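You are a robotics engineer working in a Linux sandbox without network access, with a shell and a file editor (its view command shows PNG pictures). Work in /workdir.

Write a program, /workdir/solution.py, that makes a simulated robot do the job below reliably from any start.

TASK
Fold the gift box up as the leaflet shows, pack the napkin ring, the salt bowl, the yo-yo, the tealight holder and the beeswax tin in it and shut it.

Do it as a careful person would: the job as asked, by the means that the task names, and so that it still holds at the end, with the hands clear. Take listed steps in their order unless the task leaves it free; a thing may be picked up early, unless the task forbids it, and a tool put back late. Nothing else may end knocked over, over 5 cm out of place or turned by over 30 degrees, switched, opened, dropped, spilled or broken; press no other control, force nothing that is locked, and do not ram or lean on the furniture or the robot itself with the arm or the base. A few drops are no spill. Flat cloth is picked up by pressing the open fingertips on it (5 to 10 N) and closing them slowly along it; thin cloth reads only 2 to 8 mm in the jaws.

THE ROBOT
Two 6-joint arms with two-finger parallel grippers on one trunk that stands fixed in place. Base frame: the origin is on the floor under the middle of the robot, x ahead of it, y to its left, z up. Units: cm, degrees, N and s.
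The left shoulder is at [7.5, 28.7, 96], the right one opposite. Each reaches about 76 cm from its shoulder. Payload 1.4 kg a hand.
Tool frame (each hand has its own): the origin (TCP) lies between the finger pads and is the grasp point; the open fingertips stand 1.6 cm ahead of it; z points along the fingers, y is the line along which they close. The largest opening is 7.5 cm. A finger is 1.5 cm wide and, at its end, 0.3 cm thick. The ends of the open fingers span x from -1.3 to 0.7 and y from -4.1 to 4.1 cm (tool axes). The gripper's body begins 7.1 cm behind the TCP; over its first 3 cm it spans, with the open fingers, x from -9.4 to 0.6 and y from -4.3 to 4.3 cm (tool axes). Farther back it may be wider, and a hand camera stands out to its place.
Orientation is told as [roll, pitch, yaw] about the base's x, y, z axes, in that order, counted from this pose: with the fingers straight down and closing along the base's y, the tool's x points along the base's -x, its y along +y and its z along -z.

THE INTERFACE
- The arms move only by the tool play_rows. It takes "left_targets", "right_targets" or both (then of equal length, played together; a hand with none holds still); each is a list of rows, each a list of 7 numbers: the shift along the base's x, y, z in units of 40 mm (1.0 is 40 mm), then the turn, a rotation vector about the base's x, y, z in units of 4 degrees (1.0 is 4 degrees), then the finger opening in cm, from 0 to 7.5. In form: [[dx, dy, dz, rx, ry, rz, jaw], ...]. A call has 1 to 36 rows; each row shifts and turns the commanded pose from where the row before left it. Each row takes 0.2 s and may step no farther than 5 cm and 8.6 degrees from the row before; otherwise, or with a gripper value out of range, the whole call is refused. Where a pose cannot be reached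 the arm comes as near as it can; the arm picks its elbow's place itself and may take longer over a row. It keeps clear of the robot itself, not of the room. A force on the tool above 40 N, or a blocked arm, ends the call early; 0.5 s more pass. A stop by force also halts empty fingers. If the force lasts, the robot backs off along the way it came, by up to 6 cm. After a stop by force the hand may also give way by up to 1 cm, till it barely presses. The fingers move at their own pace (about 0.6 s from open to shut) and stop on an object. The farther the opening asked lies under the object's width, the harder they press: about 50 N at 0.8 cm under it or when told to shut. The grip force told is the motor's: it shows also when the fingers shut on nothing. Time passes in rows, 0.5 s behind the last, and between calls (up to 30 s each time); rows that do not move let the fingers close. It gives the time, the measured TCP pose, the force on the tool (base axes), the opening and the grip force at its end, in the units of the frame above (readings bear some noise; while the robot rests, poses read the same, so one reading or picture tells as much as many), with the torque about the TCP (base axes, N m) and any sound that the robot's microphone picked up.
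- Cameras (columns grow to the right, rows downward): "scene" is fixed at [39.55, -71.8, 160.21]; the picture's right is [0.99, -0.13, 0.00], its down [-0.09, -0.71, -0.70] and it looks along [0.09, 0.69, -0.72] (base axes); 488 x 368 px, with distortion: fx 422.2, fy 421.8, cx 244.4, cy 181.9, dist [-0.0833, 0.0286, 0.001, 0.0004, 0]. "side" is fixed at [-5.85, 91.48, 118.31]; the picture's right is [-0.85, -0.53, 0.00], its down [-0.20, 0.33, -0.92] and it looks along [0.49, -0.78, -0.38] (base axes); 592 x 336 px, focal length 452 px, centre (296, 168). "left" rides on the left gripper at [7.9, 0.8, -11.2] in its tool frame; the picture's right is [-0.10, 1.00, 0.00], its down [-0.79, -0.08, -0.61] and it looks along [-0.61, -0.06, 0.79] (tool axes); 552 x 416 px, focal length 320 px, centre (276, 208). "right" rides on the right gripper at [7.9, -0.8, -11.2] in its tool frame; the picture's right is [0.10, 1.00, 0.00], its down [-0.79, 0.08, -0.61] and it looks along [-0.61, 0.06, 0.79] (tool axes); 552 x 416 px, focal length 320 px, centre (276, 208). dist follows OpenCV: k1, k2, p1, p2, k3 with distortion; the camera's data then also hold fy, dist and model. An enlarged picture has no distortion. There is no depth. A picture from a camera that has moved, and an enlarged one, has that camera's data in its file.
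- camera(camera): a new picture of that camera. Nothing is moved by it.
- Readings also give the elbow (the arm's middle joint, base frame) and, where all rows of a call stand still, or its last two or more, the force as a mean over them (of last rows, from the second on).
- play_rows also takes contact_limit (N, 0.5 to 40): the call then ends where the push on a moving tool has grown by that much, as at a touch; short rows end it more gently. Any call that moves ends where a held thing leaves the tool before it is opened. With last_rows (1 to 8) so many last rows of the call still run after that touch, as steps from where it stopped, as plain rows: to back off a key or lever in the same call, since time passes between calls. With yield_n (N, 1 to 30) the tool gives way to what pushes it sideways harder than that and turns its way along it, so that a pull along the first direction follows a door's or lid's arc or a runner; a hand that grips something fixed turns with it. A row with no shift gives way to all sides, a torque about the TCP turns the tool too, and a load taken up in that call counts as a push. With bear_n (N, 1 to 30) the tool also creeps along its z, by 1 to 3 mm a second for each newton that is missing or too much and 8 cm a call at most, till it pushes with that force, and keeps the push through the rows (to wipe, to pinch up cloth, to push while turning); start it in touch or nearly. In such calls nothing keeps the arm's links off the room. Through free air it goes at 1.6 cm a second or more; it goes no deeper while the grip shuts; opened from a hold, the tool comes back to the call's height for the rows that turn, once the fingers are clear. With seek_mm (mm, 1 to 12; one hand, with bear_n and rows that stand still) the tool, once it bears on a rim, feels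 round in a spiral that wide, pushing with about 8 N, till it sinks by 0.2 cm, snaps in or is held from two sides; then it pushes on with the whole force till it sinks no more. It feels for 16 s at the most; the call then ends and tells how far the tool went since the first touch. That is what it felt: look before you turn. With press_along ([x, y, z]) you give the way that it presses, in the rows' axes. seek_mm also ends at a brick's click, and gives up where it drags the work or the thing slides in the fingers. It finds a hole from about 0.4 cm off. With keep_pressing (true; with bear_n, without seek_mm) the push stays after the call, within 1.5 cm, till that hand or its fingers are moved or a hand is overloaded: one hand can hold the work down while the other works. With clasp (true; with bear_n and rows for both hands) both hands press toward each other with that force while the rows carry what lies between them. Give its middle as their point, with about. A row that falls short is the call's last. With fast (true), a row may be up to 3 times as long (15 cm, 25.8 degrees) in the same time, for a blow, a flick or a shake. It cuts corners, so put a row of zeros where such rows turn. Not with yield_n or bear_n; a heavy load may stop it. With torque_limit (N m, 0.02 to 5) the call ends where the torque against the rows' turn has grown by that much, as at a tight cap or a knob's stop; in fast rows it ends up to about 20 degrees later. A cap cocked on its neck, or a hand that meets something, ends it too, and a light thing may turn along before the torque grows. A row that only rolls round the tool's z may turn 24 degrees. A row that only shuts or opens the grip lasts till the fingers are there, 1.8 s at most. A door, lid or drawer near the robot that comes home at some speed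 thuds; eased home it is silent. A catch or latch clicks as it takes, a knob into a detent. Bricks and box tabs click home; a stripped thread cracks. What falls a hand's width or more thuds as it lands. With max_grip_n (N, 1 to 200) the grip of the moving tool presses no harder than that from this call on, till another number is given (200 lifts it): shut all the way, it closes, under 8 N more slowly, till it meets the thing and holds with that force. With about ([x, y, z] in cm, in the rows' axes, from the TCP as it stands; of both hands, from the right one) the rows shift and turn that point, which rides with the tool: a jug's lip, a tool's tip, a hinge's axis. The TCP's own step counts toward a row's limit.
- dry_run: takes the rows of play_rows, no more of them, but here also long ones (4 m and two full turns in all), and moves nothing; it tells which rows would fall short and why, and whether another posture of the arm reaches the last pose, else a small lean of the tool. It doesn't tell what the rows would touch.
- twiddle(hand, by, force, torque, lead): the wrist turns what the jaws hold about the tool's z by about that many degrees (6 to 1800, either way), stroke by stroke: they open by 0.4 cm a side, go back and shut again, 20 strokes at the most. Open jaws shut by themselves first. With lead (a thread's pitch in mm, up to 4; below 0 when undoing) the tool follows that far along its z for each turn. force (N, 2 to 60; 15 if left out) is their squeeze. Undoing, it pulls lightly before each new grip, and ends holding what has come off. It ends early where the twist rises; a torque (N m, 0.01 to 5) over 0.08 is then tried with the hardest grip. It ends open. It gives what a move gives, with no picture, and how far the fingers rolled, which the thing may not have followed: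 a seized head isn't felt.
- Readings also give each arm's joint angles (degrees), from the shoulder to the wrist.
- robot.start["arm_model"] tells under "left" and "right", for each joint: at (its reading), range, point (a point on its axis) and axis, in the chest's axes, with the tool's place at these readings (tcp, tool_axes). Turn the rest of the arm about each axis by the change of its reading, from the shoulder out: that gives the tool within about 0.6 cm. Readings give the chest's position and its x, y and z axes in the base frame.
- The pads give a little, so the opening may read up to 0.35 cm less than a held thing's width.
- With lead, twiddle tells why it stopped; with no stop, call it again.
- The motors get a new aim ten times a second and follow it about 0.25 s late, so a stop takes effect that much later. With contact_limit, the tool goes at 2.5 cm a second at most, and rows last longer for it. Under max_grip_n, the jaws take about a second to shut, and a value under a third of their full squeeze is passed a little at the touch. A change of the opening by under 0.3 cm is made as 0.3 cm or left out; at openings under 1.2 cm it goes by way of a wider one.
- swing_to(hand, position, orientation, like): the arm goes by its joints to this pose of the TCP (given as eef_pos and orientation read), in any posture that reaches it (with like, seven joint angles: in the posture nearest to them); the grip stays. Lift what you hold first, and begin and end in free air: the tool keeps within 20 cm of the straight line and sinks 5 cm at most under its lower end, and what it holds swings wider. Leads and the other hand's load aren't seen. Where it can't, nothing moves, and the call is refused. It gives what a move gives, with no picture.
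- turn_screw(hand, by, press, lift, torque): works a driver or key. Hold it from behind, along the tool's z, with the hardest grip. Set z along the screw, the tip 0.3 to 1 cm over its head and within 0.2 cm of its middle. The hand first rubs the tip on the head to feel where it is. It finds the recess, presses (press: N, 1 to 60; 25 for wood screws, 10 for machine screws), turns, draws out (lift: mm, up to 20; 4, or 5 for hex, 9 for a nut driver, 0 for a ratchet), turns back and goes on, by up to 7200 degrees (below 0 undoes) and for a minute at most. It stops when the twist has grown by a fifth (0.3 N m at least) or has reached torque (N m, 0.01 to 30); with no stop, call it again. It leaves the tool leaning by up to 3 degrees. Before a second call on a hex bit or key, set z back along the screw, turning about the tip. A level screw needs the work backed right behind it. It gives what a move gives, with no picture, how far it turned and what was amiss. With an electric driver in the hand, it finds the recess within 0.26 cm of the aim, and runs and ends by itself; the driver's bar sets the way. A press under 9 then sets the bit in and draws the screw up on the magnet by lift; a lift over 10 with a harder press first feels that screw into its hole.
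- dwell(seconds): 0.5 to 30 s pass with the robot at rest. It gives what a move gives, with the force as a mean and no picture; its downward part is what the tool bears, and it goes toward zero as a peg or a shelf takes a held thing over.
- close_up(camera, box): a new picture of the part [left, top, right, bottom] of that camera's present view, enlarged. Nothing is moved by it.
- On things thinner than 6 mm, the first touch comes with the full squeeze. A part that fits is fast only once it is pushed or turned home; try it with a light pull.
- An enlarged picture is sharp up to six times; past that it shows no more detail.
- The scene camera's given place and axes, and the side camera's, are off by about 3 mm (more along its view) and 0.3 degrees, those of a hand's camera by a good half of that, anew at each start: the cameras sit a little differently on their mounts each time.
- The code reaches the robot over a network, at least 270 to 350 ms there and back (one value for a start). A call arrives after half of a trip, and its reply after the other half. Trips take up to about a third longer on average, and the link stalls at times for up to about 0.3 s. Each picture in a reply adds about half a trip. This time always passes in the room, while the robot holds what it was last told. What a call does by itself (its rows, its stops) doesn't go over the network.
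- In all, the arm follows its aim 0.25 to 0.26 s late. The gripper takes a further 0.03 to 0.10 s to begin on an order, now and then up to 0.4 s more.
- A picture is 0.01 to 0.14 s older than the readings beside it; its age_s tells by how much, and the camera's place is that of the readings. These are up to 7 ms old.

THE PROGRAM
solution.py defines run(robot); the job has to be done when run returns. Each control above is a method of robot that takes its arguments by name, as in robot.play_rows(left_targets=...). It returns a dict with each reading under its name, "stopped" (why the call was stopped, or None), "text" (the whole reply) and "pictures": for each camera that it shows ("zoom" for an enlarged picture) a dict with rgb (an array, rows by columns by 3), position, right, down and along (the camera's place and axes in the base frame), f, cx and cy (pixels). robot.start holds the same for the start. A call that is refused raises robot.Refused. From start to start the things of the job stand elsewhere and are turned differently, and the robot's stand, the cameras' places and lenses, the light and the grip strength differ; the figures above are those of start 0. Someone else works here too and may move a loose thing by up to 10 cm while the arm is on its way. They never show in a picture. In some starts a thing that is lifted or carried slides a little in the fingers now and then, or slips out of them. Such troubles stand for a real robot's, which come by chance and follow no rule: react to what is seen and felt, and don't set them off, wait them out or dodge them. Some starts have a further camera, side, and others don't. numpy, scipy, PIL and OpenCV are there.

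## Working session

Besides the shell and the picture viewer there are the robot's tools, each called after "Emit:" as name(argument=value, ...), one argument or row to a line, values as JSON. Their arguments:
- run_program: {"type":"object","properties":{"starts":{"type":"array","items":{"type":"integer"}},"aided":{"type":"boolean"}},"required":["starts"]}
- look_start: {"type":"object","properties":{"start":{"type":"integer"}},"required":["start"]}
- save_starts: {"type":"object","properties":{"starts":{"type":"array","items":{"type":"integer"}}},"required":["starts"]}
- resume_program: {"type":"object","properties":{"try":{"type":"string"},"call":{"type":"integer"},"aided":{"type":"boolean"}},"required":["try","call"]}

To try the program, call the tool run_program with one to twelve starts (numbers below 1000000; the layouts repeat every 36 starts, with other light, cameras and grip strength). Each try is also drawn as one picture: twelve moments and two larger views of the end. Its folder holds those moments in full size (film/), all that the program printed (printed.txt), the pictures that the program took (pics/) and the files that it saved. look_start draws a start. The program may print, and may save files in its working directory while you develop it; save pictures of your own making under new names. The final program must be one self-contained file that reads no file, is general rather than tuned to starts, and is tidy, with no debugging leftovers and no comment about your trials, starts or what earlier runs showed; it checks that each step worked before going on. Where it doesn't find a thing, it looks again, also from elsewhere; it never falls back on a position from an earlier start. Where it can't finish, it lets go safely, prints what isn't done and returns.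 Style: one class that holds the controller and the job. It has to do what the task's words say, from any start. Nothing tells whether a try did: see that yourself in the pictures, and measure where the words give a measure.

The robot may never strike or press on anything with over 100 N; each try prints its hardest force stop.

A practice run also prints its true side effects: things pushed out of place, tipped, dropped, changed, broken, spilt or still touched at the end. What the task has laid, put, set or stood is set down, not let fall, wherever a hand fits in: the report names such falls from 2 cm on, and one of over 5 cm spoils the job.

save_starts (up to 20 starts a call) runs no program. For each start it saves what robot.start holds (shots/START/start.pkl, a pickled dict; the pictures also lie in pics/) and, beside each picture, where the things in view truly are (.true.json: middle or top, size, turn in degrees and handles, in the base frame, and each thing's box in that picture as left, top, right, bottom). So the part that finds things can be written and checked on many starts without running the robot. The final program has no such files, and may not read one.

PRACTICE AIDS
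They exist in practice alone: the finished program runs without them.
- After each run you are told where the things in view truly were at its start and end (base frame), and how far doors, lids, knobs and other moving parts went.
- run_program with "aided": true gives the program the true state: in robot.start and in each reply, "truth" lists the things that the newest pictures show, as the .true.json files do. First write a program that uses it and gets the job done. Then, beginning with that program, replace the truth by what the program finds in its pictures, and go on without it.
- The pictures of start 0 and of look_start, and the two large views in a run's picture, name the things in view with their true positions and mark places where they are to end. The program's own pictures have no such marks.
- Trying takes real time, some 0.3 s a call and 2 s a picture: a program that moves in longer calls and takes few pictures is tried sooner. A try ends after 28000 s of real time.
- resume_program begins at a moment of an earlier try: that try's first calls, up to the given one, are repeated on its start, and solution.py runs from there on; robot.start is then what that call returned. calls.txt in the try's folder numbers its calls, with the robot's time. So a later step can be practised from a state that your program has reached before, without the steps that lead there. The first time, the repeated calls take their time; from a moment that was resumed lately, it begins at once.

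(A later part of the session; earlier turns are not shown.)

View /workdir/pics/m.png

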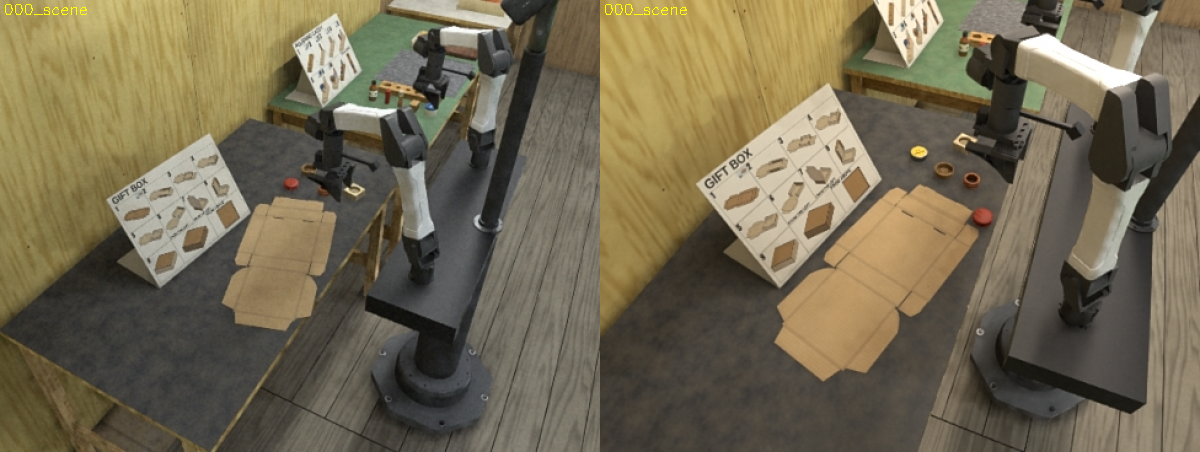

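```bash
cd /workdir && wc -l src/* && cat src/1_geometry.py src/2_pictures.py
```

```text
   373 src/1_geometry.py
   258 src/2_pictures.py
   308 src/3_control.py
   278 src/4_seeing.py
   151 src/5_gifts.py
   340 src/6_tray.py
   235 src/7_lid.py
    43 src/8_job.py
     4 src/9_run.py
  1990 total
"""Folds the gift box up from its flat blank, packs the five gifts in it and shuts it.

Lengths are in cm, angles in degrees, forces in N; poses are 4 x 4 matrices. The box frame lies
under the middle of the box's floor, with y toward the lid and z up.
"""
import contextlib
import itertools
import re
from types import SimpleNamespace

import cv2
import numpy as np
from scipy import ndimage
from scipy.optimize import least_squares, linear_sum_assignment
from scipy.spatial import cKDTree
from scipy.spatial.transform import Rotation


# ---------------------------------------------------------------------------------- geometry

def sin(deg):
    return np.sin(np.radians(deg))


def cos(deg):
    return np.cos(np.radians(deg))


def atan2(y, x):
    return np.degrees(np.arctan2(y, x))


def norm(v):
    return np.linalg.norm(v, axis=-1)


def unit(v):
    return np.asarray(v, float) / (norm(v)[..., None] + 1e-12)


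def spin(axis, deg):
    """Rotation about coordinate axis 0, 1 or 2; deg may be an array."""
    i, j = (axis + 1) % 3, (axis + 2) % 3
    R = np.zeros(np.shape(deg) + (3, 3))
    R[..., axis, axis] = 1
    R[..., i, i] = R[..., j, j] = cos(deg)
    R[..., j, i] = sin(deg)
    R[..., i, j] = -R[..., j, i]
    return R


def rx(deg):
    return spin(0, deg)


def ry(deg):
    return spin(1, deg)


def rz(deg):
    return spin(2, deg)


def from_vector(deg):
    return Rotation.from_rotvec(np.radians(deg)).as_matrix()


def to_vector(R):
    return np.degrees(Rotation.from_matrix(R).as_rotvec())


def pose(R=np.eye(3), p=(0, 0, 0)):
    M = np.zeros(np.broadcast_shapes(np.shape(R)[:-2], np.shape(p)[:-1]) + (4, 4))
    M[..., :3, :3], M[..., :3, 3], M[..., 3, 3] = R, p, 1
    return M


def inv(M):
    return np.linalg.inv(M)


def apply(M, points):
    return (M[..., :3, :3] @ np.asarray(points, float)[..., None])[..., 0] + M[..., :3, 3]


def nudge(x):
    """The pose given by a shift and a rotation vector."""
    return pose(from_vector(x[3:6]), x[:3])


def offset(M):
    """The shift and the rotation vector of a pose."""
    return np.concatenate([M[..., :3, 3], to_vector(M[..., :3, :3])], -1)


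def yaw_of(M):
    return atan2(M[1, 0], M[0, 0])


def axes(z, y):
    """The rotation with this z axis and a y axis as near as can be to the given one."""
    z = unit(z)
    x = unit(np.cross(y, z))
    return np.stack([x, np.cross(z, x), z], -1)


def pointing(azimuth, dip, roll):
    """Fingers toward the azimuth and dip below level; at roll 0 the hand's camera is on top."""
    return rz(azimuth) @ ry(dip) @ rx(roll) @ axes((1, 0, 0), (0, -1, 0))


def upright(flip, roll=0, pitch=0):
    """Fingers down and closing along x, then pitched about x and rolled about y."""
    return ry(roll) @ rx(pitch) @ axes((0, 0, -1), (flip, 0, 0))


def facing(hand, roll=0):
    """Fingers closing along x and slanting toward the other hand, so that both fit side by side."""
    return upright(SIGN[hand], roll, -30 * SIGN[hand])


def astride(yaw=0, lean=0, pitch=0):
    """Fingers down and closing along y, then turned about z, leant toward -x and pitched about x."""
    return rx(pitch) @ ry(-lean) @ rz(90 + yaw) @ upright(1)


def segment_gap(a, b, c, d):
    """Distance between the segments ab and cd."""
    u, v, w = b - a, d - c, a - c
    uu, uv, vv, uw, vw = ((p * q).sum(-1) for p, q in ((u, u), (u, v), (v, v), (u, w), (v, w)))
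    s = np.clip((uv * vw - vv * uw) / (uu * vv - uv * uv + 1e-9), 0, 1)
    t = np.clip((uv * s + vw) / (vv + 1e-9), 0, 1)
    s = np.clip((uv * t - uw) / (uu + 1e-9), 0, 1)
    return norm(w + s[..., None] * u - t[..., None] * v)


# ---------------------------------------------------------------------------------- the arms

HANDS = ('left', 'right')
OTHER = {'left': 'right', 'right': 'left'}
SIGN = {'left': 1, 'right': -1}
SHOULDER = {hand: np.array((5.99, 30 * g, 96)) for hand, g in SIGN.items()}
TABLE = 74.0
TIP = 1.35                                   # where the fingertips touch, ahead of the TCP
FINGERS_DOWN = np.diag([-1.0, 1, -1])
LOWEST = np.array([-148, -88, 22, -88, 2, -118.0])
HIGHEST = np.array([173, 118, 175, 88, 178, 118.0])
STIFFNESS = np.array([80, 80, 80, 10, 10, 10.0])                 # N m per radian
FRICTION_LAG = np.array([0.17, 0.36, 0.27, 0.21, 0.24, 0.24])    # how far each joint trails
MOUNT = {hand: pose(axes((-0.61, -0.06 * g, 0.791), (-0.787, -0.077 * g, -0.612)),
                    (7.9, 0.8 * g, -11.25)) for hand, g in SIGN.items()}
# Calibration of one arm: 6 joint offsets, 4 sags under gravity, shoulder pose, camera mount.
USUAL_ERROR = np.r_[np.zeros(6), 0.06, 0.05, 0.45, 1.0, 0, 0, -0.2, 0, -1.3, 0, np.zeros(6)]
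ERROR_SPREAD = np.r_[0.6, 1, 1, 2.5, 1.5, 3, 0.04, 0.1, 0.3, 0.4, 1, 0.5, 0.5, 0.2, 0.6, 0.2,
                     0.17, 0.17, 0.22, 0.17, 0.17, 0.17]
# Capsules round an arm: link, the two ends, radius. The last four are the fingers' edges.
CAPSULES = [(1, (0, 0, 0), (0, 0.4, 28.2), 7.4), (2, (0, 0, 6.6), (25.9, 0, 7.5), 3.7),
            (3, (-1, 0, 2), (7.3, 0, 7), 3.2), (3, (0.9, -1.1, 0.5), (0.9, 1.1, 0.5), 4.0),
            (6, (-4.5, 0, -16.8), (-4.5, 0, -13), 2.6), (6, (-1.2, 0, -13.8), (9.5, 0, -11.2), 0.6),
            (6, (-0.5, -4.8, -9), (-0.5, 4.8, -9), 0.5), (6, (-9, -4.6, -8.6), (-9, 4.6, -8.6), 0.3)]
CAPSULES += [(6, (0, 0, 1), (x, 2.3 * g, -5.8), 0.2) for g in (1, -1) for x in (0.6, -9)]
BASE_PLATE = np.array([list(itertools.product((x, x + 5), (y, y + 6), (79, 87)))
                       for x in (2, 7, 12) for y in range(-42, 42, 6)])
CAPSULE_LINK, CAPSULE_A, CAPSULE_B, RADIUS = map(np.array, zip(*CAPSULES))


def links(hand, q):
    """Poses of the six links and of the tool at the joint angles q."""
    g = SIGN[hand]
    q = np.moveaxis(np.asarray(q, float), -1, 0)
    chain = [pose(rz(-g * q[0]), SHOULDER[hand])]
    for R, p in ((ry(q[1]), (2, 0, 0)), (ry(q[2] - 90), (0, 0, 26.4)), (ry(q[3]), (24.5, 0, 6)),
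                 (rz(g * (q[4] - 90)), (7.4, 0, 0)), (rx(-g * q[5]), (0, 0, 0)),
                 (ry(90), (16.62, 0, -4.4))):
        chain.append(chain[-1] @ pose(R, p))
    return np.stack(chain, -3)


def tool(hand, q):
    return links(hand, q)[..., 6, :, :]


def joint_axes(hand, chain):
    g = SIGN[hand]
    local = np.array([(0, 0, -g), (0, 1, 0), (0, 1, 0), (0, 1, 0), (0, 0, g), (-g, 0, 0)], float)
    return (chain[..., :6, :3, :3] @ local[..., None])[..., 0]


def joints(hand, M):
    """Joint angles for a tool pose, and their least margin to a limit (below 0: out of reach)."""
    g = SIGN[hand]
    upper, fore = 26.4, np.hypot(24.5, 6)
    x, y, z = np.moveaxis(apply(M, (-4.4, 0, -16.62)) - SHOULDER[hand], -1, 0)
    turn = atan2(y, x)
    R = rz(-turn) @ M[..., :3, :3] @ ry(-90)
    swing = np.degrees(np.arcsin(np.clip(R[..., 1, 0], -1, 1)))
    dip = (atan2(-R[..., 2, 0], R[..., 0, 0]) + 90) % 360 - 90
    R = rz(-swing) @ ry(-dip) @ R
    out, up = np.hypot(x, y) - 2 - 7.4 * cos(dip), z + 7.4 * sin(dip)
    reach = np.hypot(out, up)
    bend = np.degrees(np.arccos(np.clip((reach**2 - upper**2 - fore**2) / (2 * upper * fore), -1, 1)))
    lift = atan2(out, up) - atan2(fore * sin(bend), upper + fore * cos(bend))
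    elbow = bend + atan2(6, 24.5)
    q = np.stack([-g * turn, lift, elbow, dip - lift - elbow + 90, 90 + g * swing,
                  -g * atan2(R[..., 2, 1], R[..., 1, 1])], -1)
    beyond = np.maximum(reach - upper - fore, 0)
    return q, np.minimum(q - LOWEST, HIGHEST - q).min(-1) - 8 * beyond


def bearing(hand, q, at, push):
    """The angles to command for the soft joints to stay at q while the point at pushes."""
    chain = links(hand, q)
    levers = np.cross(joint_axes(hand, chain), at[..., None, :] - chain[..., :6, :3, 3]) / 100
    return q + np.degrees((levers @ push[..., None])[..., 0] / STIFFNESS)


def true_tool(hand, q, error):
    """Where the tool really is when the motors read q, given the arm's calibration."""
    chain = links(hand, q)
    weights = np.array([1.3, 0.85, 0.5, 0.4, 0.8]) * 0.0981
    middles = apply(chain[..., 1:6, :, :], [(0, 0, 13), (12, 0, 5), (6, 0, 5), (0, 0, 0), (6, 0, 0)])
    turn = joint_axes(hand, chain)
    bent = q + error[:6]
    for j in range(1, 5):
        lever = ((middles - chain[..., j, None, :3, 3]) * weights[:, None])[..., j - 1:, :].sum(-2)
        bent[..., j] += error[5 + j] * np.cross(lever, turn[..., j, :])[..., 2]
    return pose(p=SHOULDER[hand]) @ nudge(error[10:16]) @ pose(p=-SHOULDER[hand]) @ tool(hand, bent)


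def true_camera(hand, q, error):
    return true_tool(hand, q, error) @ MOUNT[hand] @ nudge(error[16:])


def capsules(hand, q, width):
    """The two ends of each of the arm's capsules."""
    chain = links(hand, q)[..., CAPSULE_LINK, :, :]
    spread = np.outer([0] * 8 + [1, 1, -1, -1], (0, width / 2, 0))
    return apply(chain, CAPSULE_A + spread), apply(chain, CAPSULE_B + spread)


def body_gap(hand, a, b):
    """Clearance of an arm's capsules from the robot's body, and of its wrist from the shoulder's axis."""
    points = np.linspace(a[..., 2:, :], b[..., 2:, :], 9)
    beyond = np.stack([points[..., 0] - 16.3, abs(points[..., 2] - 82.85) - 3.45], -1)
    plate = (norm(np.maximum(beyond, 0)) + np.minimum(beyond.max(-1), 0)).min(0) - RADIUS[2:]
    mast = segment_gap(a, b, np.array((1.8, 0, 86)), np.array((1.8, 0, 150))) - RADIUS - 2
    pedestal = segment_gap(a, b, SHOULDER[hand] - (0, 0, 10), SHOULDER[hand]) - RADIUS - 5.7
    upper = segment_gap(a, b, a[..., :1, :], b[..., :1, :]) - RADIUS - 4.8
    overhead = norm((a - SHOULDER[hand])[..., 3:4, :2]) - 6
    return np.concatenate([plate, mast[..., 1:], pedestal[..., 2:], upper[..., 3:], overhead], -1).min(-1)


def hand_gap(hand, M, width, points):
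    """Clearance of the fingers, the gripper's body and its camera from a cloud of points."""
    local = (points - M[..., None, :3, 3]) @ M[..., :3, :3]
    x, y, z = np.moveaxis(local, -1, 0)
    back, out = TIP - z, abs(y) - width / 2
    finger = np.max([-out, 0.96 * (out - 0.3 - 0.27 * back), x - 0.6,
                     -0.77 * (x + 0.6 + 0.84 * back), -back, back - 8.7], 0)
    body = np.max([x - 0.6, -9.4 - x, abs(y) - 5.3, z + 7.1, -10.2 - z], 0)
    camera = norm(local - MOUNT[hand][:3, 3]) - 2
    return np.min([finger, body, camera], 0).min(-1)


# ----------------------------------------------------------------------------------- the box

THICKNESS = 0.3
WALL = 4.88
STANDING = 55                                # a side that has come up this far can be handled
FLANK = {-1: 'left', 1: 'right'}
END = {-1: 'front', 1: 'back'}


def cut_panels():
    """For each panel: its parent, its hinge (a point, the axis, the way it folds), its outline."""
    def mirrored(*half):
        return list(half) + [(-x, y) for x, y in half[::-1]]

    panels = {
        'floor': (None, None, mirrored((9.15, -9.65), (9.15, 9.65))),
        'front': ('floor', (0, -9.65, 0, -1), mirrored((9.25, -14.57), (9.25, -9.65))),
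        'top': ('front', (0, -14.57, 0, -1), mirrored((8.86, -15.24), (8.86, -14.57))),
        'inner': ('top', (0, -15.24, 0, -1), mirrored((8.58, -19.83), (8.86, -15.24))),
        'back': ('floor', (0, 9.65, 0, 1), mirrored((9.14, 9.65), (9.14, 14.55))),
        'lid': ('back', (0, 14.55, 0, 1), mirrored((8.74, 14.55), (8.74, 32.9))),
        'flap': ('lid', (0, 32.9, 0, 1), mirrored((8.22, 32.9), (7.04, 36.97)))}
    for g, flank in FLANK.items():
        for name, parent, hinge, outline in (
                ('side', 'floor', (9.15 * g, 0, 1, -g),
                 [(9.15, -9.33), (14.03, -9.33), (14.03, 9.33), (9.15, 9.33)]),
                ('front ear', f'{flank} side', (0, -9.33, 0, -1),
                 [(9.46, -9.33), (9.46, -15.21), (12.83, -15.21), (13.84, -13.19), (13.84, -9.33)]),
                ('back ear', f'{flank} side', (0, 9.33, 0, 1),
                 [(13.84, 9.33), (13.84, 13.02), (12.84, 15.04), (9.45, 15.04), (9.45, 9.33)]),
                ('wing', 'lid', (8.7 * g, 0, 1, -g),
                 [(8.74, 15.18), (9.97, 15.64), (11.19, 16.83), (12.79, 19.66), (12.79, 30.66),
                  (8.74, 32.24)]),
                ('tab', 'inner', (0, 0, 0, 1),
                 [(3.3, -19.83), (3.5, -20.12), (6.5, -20.12), (6.7, -19.83)])):
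            panels[f'{flank} {name}'] = (parent, hinge, [(g * x, y) for x, y in outline])
    return panels


def sample_panels():
    """Rows of (panel, x, y, ...) for the panels' corners, their edges (with direction), their faces."""
    corners, edges, faces = [], [], []
    for k, (_, _, outline) in enumerate(PANELS.values()):
        outline = np.array(outline, np.float32)
        corners += [(k, x, y, z) for x, y in outline for z in (0, THICKNESS)]
        for a, b in zip(outline, np.roll(outline, -1, 0)):
            count = int(norm(b - a) / 0.45)
            edges += [(k, *(a + (i + 0.5) / count * (b - a)), 0, *unit(b - a), 0) for i in range(count)]
        spans = [np.linspace(lo, hi, int((hi - lo) / 1.5) + 2)
                 for lo, hi in zip(outline.min(0), outline.max(0))]
        faces += [(k, x, y, THICKNESS / 2) for x, y in itertools.product(*spans)
                  if cv2.pointPolygonTest(outline, (float(x), float(y)), True) > -0.5]
    return [(np.array(rows)[:, 0].astype(int), np.array(rows)[:, 1:]) for rows in (corners, edges, faces)]


PANELS = cut_panels()
TRAY = {name: 90 for name in PANELS if name.endswith(('side', 'ear', 'front', 'top', 'inner'))}
INDEX = {name: k for k, name in enumerate(PANELS)}
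(CORNER_PANEL, CORNERS), (EDGE_PANEL, EDGES), (FACE_PANEL, FACES) = sample_panels()


def panel_poses(folds):
    """For each panel, the pose that takes it from the flat blank to its folded place."""
    poses = [np.eye(4)]
    for name, (parent, (x, y, axis, way), _) in list(PANELS.items())[1:]:
        R, pivot = spin(axis, way * folds.get(name, 0)), np.array((x, y, THICKNESS / 2))
        poses.append(poses[INDEX[parent]] @ pose(R, pivot - R @ pivot))
    return np.array(poses)


def on_table(x, y, yaw=0):
    return pose(rz(yaw), (x, y, TABLE))


def station(x, y, yaw, tilt=0):
    """The pose of the tray when it rests on its front edge, with that edge's middle at x, y."""
    return on_table(x, y, yaw) @ pose(rx(tilt)) @ pose(p=(0, 9.8, 0))


def box_points(box, folds):
    return apply(box @ panel_poses(folds)[FACE_PANEL], FACES)


# --------------------------------------------------------------------------------- the gifts

def turned(*profile):
    return np.array([(r * cos(a), r * sin(a), z) for r, z in profile for a in range(0, 360, 20)])


# For each gift, in the order of packing: its width, the hull of what shows against the table, its
# looks and how much they vary. Looks are the logs of red over green, of green over blue and of
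# green, all taken against the table's colour, and the area covered.
GIFTS = {
    'napkin ring': dict(width=4.5, hull=turned((2.1, 0), (2.3, 1.2), (2.1, 2.4)),
                        looks=(0.38, 0.35, -0.13, 23), vary=(0.09, 0.08, 0.2, 9)),
    'tealight holder': dict(width=5.4, square=True,
                            hull=np.array(list(itertools.product((-2.7, 2.7), (-2.7, 2.7), (0, 2.4)))),
                            looks=(0.04, 0.13, 0.55, 41), vary=(0.05, 0.1, 0.18, 6)),
    'salt bowl': dict(width=5.25, hull=turned((1.9, 0), (2.55, 1.2), (2.65, 2.3)),
                      looks=(0.2, 0.4, 0.1, 33), vary=(0.05, 0.08, 0.2, 6)),
    'yo-yo': dict(width=5.2, hull=turned((2.1, 0), (2.6, 0.4), (2.6, 2), (2.1, 2.4)),
                  looks=(0.65, 0.18, -0.08, 31), vary=(0.14, 0.08, 0.2, 7)),
    'beeswax tin': dict(width=5.0, hull=turned((2.45, 2)),
                        looks=(0.03, 0.45, 0.7, 21), vary=(0.07, 0.33, 0.25, 5))}


def unlikeness(looks, name):
    """Under about 3 where a thing of these looks may be this gift."""
    return norm((looks - GIFTS[name]['looks']) / GIFTS[name]['vary'])

# ---------------------------------------------------------------------------------- pictures
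# A view is a dict: rgb, the camera's pose and lens, clear (pixels that no arm hides) and card
# (how card-like each pixel is, 0 to 1).

CELL = 0.5                                   # the table is mapped on a grid of this pitch
GRID = np.stack(np.meshgrid(np.arange(0, 95, CELL), np.arange(-65, 95, CELL), indexing='ij'), -1)
ON_TABLE = (3, 3, 0.2, 0.4, 0.4, 8)          # how far the pose of a box that lies flat may be off
HAND_LENS = dict(rgb=np.zeros((416, 552)), f=320, centre=(276, 208))


def pixels(view, points):
    """Where points, given in the camera's own axes, lie in its picture."""
    return points[..., :2] / np.maximum(points[..., 2:], 1) * view['f'] + view['centre']


def sample(image, uv):
    return cv2.remap(image, uv.astype(np.float32), None, cv2.INTER_LINEAR)


def from_above(view, image, height=0.0):
    """An image laid onto the grid at this height over the table, and which cells it shows."""
    points = apply(inv(view['pose']), np.insert(GRID, 2, TABLE + height, -1))
    uv = pixels(view, points)
    shown = (sample(view['clear'], uv) > 0.99) & (points[..., 2] > 1)
    return sample(image.astype(np.float32), uv), shown


def draw(view, solids):
    """The silhouette of convex solids, each given by its corners in the camera's axes."""
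    mask = np.zeros(view['rgb'].shape[:2], np.uint8)
    for corners in solids:
        hull = cv2.convexHull(np.round(pixels(view, corners) * 16).astype(np.int32))
        cv2.fillConvexPoly(mask, hull, 1, cv2.LINE_8, 4)
    return mask


def draw_box(view, poses):
    corners = apply((inv(view['pose']) @ poses)[CORNER_PANEL], CORNERS)
    return draw(view, [corners[CORNER_PANEL == k] for k in range(len(PANELS))])


def grown(mask, radius):
    disc = cv2.getStructuringElement(cv2.MORPH_ELLIPSE, (2 * radius + 1,) * 2)
    return cv2.dilate(mask.astype(np.uint8), disc) > 0


def climb(score, x, steps, scales):
    """Pattern search: step each parameter up and down, ever more finely, while the score grows."""
    best = score(x)
    for scale in scales:
        better = True
        while better:
            better = False
            for i, way in itertools.product(np.flatnonzero(steps), (1, -1)):
                trial = x.copy()
                trial[i] += way * scale * steps[i]
                value = score(trial)
                if value > best:
                    best, x, better = value, trial, True
    return x


def match_outline(view, poses, reach):
    """Looks across the model's outline for the card's true edge, up to reach pixels away.

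    Gives the edge points for which one was found (panel, place on the panel, normal in the picture,
    place found in the picture) and the panels of all that were looked for.
    """
    to_camera = (inv(view['pose']) @ poses)[EDGE_PANEL]
    low, high = EDGES[:, :3], EDGES[:, :3] + (0, 0, THICKNESS)
    uv_low, uv_high, ahead = (pixels(view, apply(to_camera, p))
                              for p in (low, high, low + 0.01 * EDGES[:, 3:]))
    normal = unit(ahead - uv_low) @ ((0, 1), (-1, 0))
    normal = np.vstack([normal, -normal])
    both = np.tile(np.arange(len(EDGES)), 2)
    upper = ((uv_high - uv_low)[both] * normal).sum(1, keepdims=True) > 0
    local, uv = np.where(upper, high[both], low[both]), np.where(upper, uv_high[both], uv_low[both])

    def across(image, steps):
        return sample(image, uv[:, None] + np.asarray(steps)[:, None] * normal[:, None])

    covered = across(draw_box(view, poses).astype(np.float32), (-3, 2, 4, 7))
    outer = ((covered[:, 0] > 0.5) & (covered[:, 1:].max(1) < 0.3)
             & (across(view['clear'], (-reach - 2, 0, reach + 2)).min(1) > 0.99))
    steps = np.arange(-reach - 2.5, reach + 2.6, 0.5)
    colour, card = across(view['rgb'], steps), across(view['card'], steps)
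    slope = norm(colour[:, 2:-6] - colour[:, 6:-2])
    fall, steps = card[:, :-8] - card[:, 8:], steps[4:-4]
    k = 1 + np.argmax((slope * fall * (1 - 0.4 * abs(steps) / reach))[:, 1:-1], 1)
    rows = np.arange(len(k))
    a, b, c = (slope[rows, k + i] for i in (-1, 0, 1))
    shift = steps[k] + 0.5 * np.clip(0.5 * (a - c) / np.minimum(a - 2 * b + c, -1e-6), -1, 1)
    found = outer & (fall[rows, k] > 0.3)
    panels = EDGE_PANEL[both]
    return [v[found] for v in (panels, local, normal, uv + shift[:, None] * normal)], panels[outer]


def fit_box(views, box, folds, spread, free=()):
    """Fits the box's pose and the free folds to the card seen in the views.

    spread tells how far the pose may be off (shifts and turns); free maps a fold to its possible
    range. Gives the pose and its weights, the folds, the share of the outline that fits, and the
    panels whose outline doesn't.
    """
    free = dict(free)
    start = np.r_[np.zeros(6), [folds.get(name, 0) for name in free]]
    spread = np.r_[spread, np.full(len(free), 30)]
    steps = np.r_[1, 1, 0, 0, 0, 2.5, np.full(len(free), 5)]
    bounds = np.transpose([(-np.inf, np.inf)] * 6 + list(free.values())) + [[-7], [7]]
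    weights = [(view['card'] - 0.5) * view['clear'] for view in views]

    def model(x):
        return box @ nudge(x) @ panel_poses({**folds, **dict(zip(free, x[6:]))})

    def cover(x):
        poses = model(x)
        inside = sum(w[draw_box(view, poses) > 0].sum() for view, w in zip(views, weights))
        return inside - 10 * np.sum(((x - start) / spread) ** 2)

    def misfit(x, matches, reach):
        poses, gaps = model(x), []
        for view, (panel, local, normal, uv) in zip(views, matches):
            points = apply((inv(view['pose']) @ poses)[panel], local)
            gaps.append(((pixels(view, points) - uv) * normal).sum(1))
        gaps = np.concatenate(gaps) * 4 / reach
        return reach * np.r_[np.sign(gaps) * np.sqrt(np.log1p(gaps**2)) / 4, (x - start) / spread]

    def refine(x):
        x = np.clip(x, bounds[0] + 1, bounds[1] - 1)
        for reach in (10, 6, 3, 2):
            matches, sought = zip(*(match_outline(view, model(x), reach) for view in views))
            result = least_squares(misfit, x, bounds=bounds, x_scale='jac', max_nfev=15, args=(matches, reach))
            x = result.x
        fitting = np.concatenate([match[0] for match in matches])[abs(result.fun[:-len(x)]) < 1.2]
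        fitting, sought = (np.bincount(v, minlength=len(PANELS)) for v in (fitting, np.concatenate(sought)))
        return SimpleNamespace(
            box=box @ nudge(x), folds=dict(zip(free, x[6:])), cover=cover(x),
            share=fitting.sum() / max(sought.sum(), 60),
            weight=np.linalg.cholesky((result.jac.T @ result.jac)[:6, :6] / max(fitting.sum(), 100)).T,
            amiss=[name for name, k in INDEX.items() if k and sought[k] > 3 * fitting[k] + 9])

    # A panel can throw nearly the same silhouette at two angles, so the runners-up are refined too.
    best, rivals = climb(cover, start, steps * (np.arange(len(start)) < 6), (2, 1, 0.5)), []
    for i, (least, most) in enumerate(free.values(), 6):
        trials = np.array([np.r_[best[:i], angle, best[i + 1:]] for angle in np.arange(least, most + 1, 5)])
        scores = np.array([cover(x) for x in trials])
        best, *others = sorted(trials[scores == ndimage.maximum_filter(scores, 3)], key=cover, reverse=True)
        rivals += others[:1]
    fits = [refine(climb(cover, x, steps, (1, 0.5, 0.25))) for x in (best, *rivals)]
    if max(fit.share for fit in fits) < 0.85:
        fits.append(refine(np.r_[start[:6], best[6:]]))
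    return max(fits, key=lambda fit: fit.share + fit.cover / 9000)


def table_and_card(view):
    """The colours of the table and of the card, from a view that shows both."""
    colours, shown = from_above(view, view['rgb'])
    colours = colours[shown & (abs(GRID - (45, 12)) < (15, 43)).all(-1)]
    if len(colours) < 500:
        return None
    table = np.median(colours[colours[:, 0] <= np.percentile(colours[:, 0], 15)], 0)
    warmth = colours[:, 0] - colours[:, 2] * table[0] / table[2]
    card = np.median(colours[warmth >= np.percentile(warmth, 90)], 0)
    for _ in range(3):
        darker = norm(colours - table) < norm(colours - card)
        if darker.all() or not darker.any():
            return None
        table, card = np.median(colours[darker], 0), np.median(colours[~darker], 0)
    return (table, card) if card[0] - card[2] * table[0] / table[2] > 15 else None


def search_box(views, folds, yaws):
    """The place on the table, and the one of these turns, at which the box's plan best matches the card in the views."""
    plans = [from_above(view, view['card'] - 0.5, THICKNESS) for view in views]
    evidence = sum(card * shown for card, shown in plans) / np.maximum(sum(s for _, s in plans), 1)
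    evidence = np.pad(cv2.blur(evidence.astype(np.float32), (3, 3))[::2, ::2], 42)
    corners, found = apply(panel_poses(folds)[CORNER_PANEL], CORNERS), []
    for yaw in yaws:
        cells = np.round(((corners @ rz(yaw).T)[:, 1::-1] / (2 * CELL) + 42) * 16).astype(np.int32)
        plan = np.zeros((85, 85), np.uint8)
        for k in range(len(PANELS)):
            cv2.fillConvexPoly(plan, cv2.convexHull(cells[CORNER_PANEL == k]), 1, cv2.LINE_8, 4)
        pattern = (2.0 * plan - grown(plan, 4)).astype(np.float32)
        _, score, _, (j, i) = cv2.minMaxLoc(cv2.matchTemplate(evidence, pattern, cv2.TM_CCORR))
        found.append((score, *GRID[2 * i, 2 * j], yaw))
    return on_table(*max(found)[1:])


def not_table(view):
    """For each pixel, 0 to 1: how surely it is warmer or brighter than the table."""
    brightness = (view['rgb'][..., 0] - view['table'][0]) / (view['tan'][0] - view['table'][0])
    return np.maximum(view['card'], np.clip(4 * brightness - 2.1, 0, 1))


def near_edge(views, ignored):
    """The x at which the table begins: it is bluer than the floor beside it."""
    steps = []
    for view, mask in zip(views, ignored):
        plan, shown = from_above({**view, 'clear': view['clear'] * ~mask}, np.log(view['rgb'] + 1))
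        tint = np.where(shown, plan[..., 1] - plan[..., 2], np.nan)
        steps.append(np.roll(tint, 2, 0) - np.roll(tint, -2, 0))
    steps, xs = np.clip(np.hstack(steps), -0.08, 0.08), GRID[:, 0, 0]
    contrast = np.nansum(steps, 1) / (np.isfinite(steps).sum(1) + 20) * (abs(xs - 28) < 15)
    return xs[np.argmax(ndimage.gaussian_filter(contrast, 1))]


def spot_things(view, ignored):
    """The places and looks of gift-sized things that stand on the table, outside ignored pixels."""
    things, shown = from_above(view, not_table(view) * ~ignored, 1.4)
    colours = from_above(view, view['rgb'], 1.4)[0]
    things = (things > 0.5) & shown
    green = np.diff(np.log((colours + 1) / view['table']), 2)[..., 0] < -0.2
    gaps = ndimage.label(~things)[0]
    depth = CELL * ndimage.distance_transform_edt(things | (np.bincount(gaps.ravel())[gaps] < 50))
    depth = ndimage.gaussian_filter(depth, 0.8) * (abs(GRID - (46, 5)) < (32, 60)).all(-1)
    found = []
    for i, j in np.argwhere((depth == ndimage.maximum_filter(depth, 11)) & (abs(depth - 2.4) < 1)):
        away = norm(GRID - GRID[i, j])
        around = (abs(away - 5) < 0.7) & shown
        if shown[away < 2.4].all() and shown[away < 3.6].mean() > 0.85 and around.any() and (things | green)[around].mean() < 0.35:
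            colour = np.log(colours[things & (away < 2.6)].mean(0) / view['table'])
            area = np.sum(things & (away < 4.2)) * CELL**2
            found.append((GRID[i, j], np.r_[-np.diff(colour), colour[1], area]))
    return found


def fit_gift(view, ignored, name, near):
    """The pose of a gift that stands near this place, from its silhouette."""
    weight = (not_table(view) - 0.5) * view['clear'] * ~ignored

    def cover(x):
        return weight[draw(view, [apply(inv(view['pose']) @ on_table(*x), GIFTS[name]['hull'])]) > 0].sum()

    square = 'square' in GIFTS[name]
    x = max((np.r_[near, yaw] for yaw in range(0, 90, 10 if square else 90)), key=cover)
    return on_table(*climb(cover, x, np.array((1, 1, 12 * square)), (0.5, 0.2, 0.07)))



def fit_rim(view, box, name, gifts):
    """The pose of a gift on the box's floor, from its rim; None if none shows.

    It is sought away from the other gifts, and a fainter rim will do where it is taken to be.
    """
    square, span = 'square' in GIFTS[name], np.arange(-7, 7.1, 0.25)
    x, y, yaw = np.array(list(itertools.product(span, span, range(0, 90, 10 if square else 90)))).T
    places = box @ pose(rz(yaw), np.stack([x, y, np.full_like(x, THICKNESS)], -1))
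    rim = turned((1, 0))
    rim = rim / abs(rim).max(1, keepdims=True) if square else rim
    to_camera = (inv(view['pose']) @ places)[:, None]
    inner, outer = (sample(np.log(view['rgb'] + 10), pixels(view, apply(to_camera, rim * radius + (0, 0, 1.6))))
                    for radius in GIFTS[name]['width'] / 2 + np.array((-0.2, 0.25)))
    score = np.percentile(norm(inner - outer), (15, 30, 45), axis=1).mean(0) / (0.65 if square else 0.31)
    for other, place in gifts.items():
        away = norm(places[:, :3, 3] - place[:3, 3])
        score += 0.45 * (away < 1) if other == name else -9 * (away < 3.5)
    return places[np.argmax(score)] if score.max() > 1 else None
```

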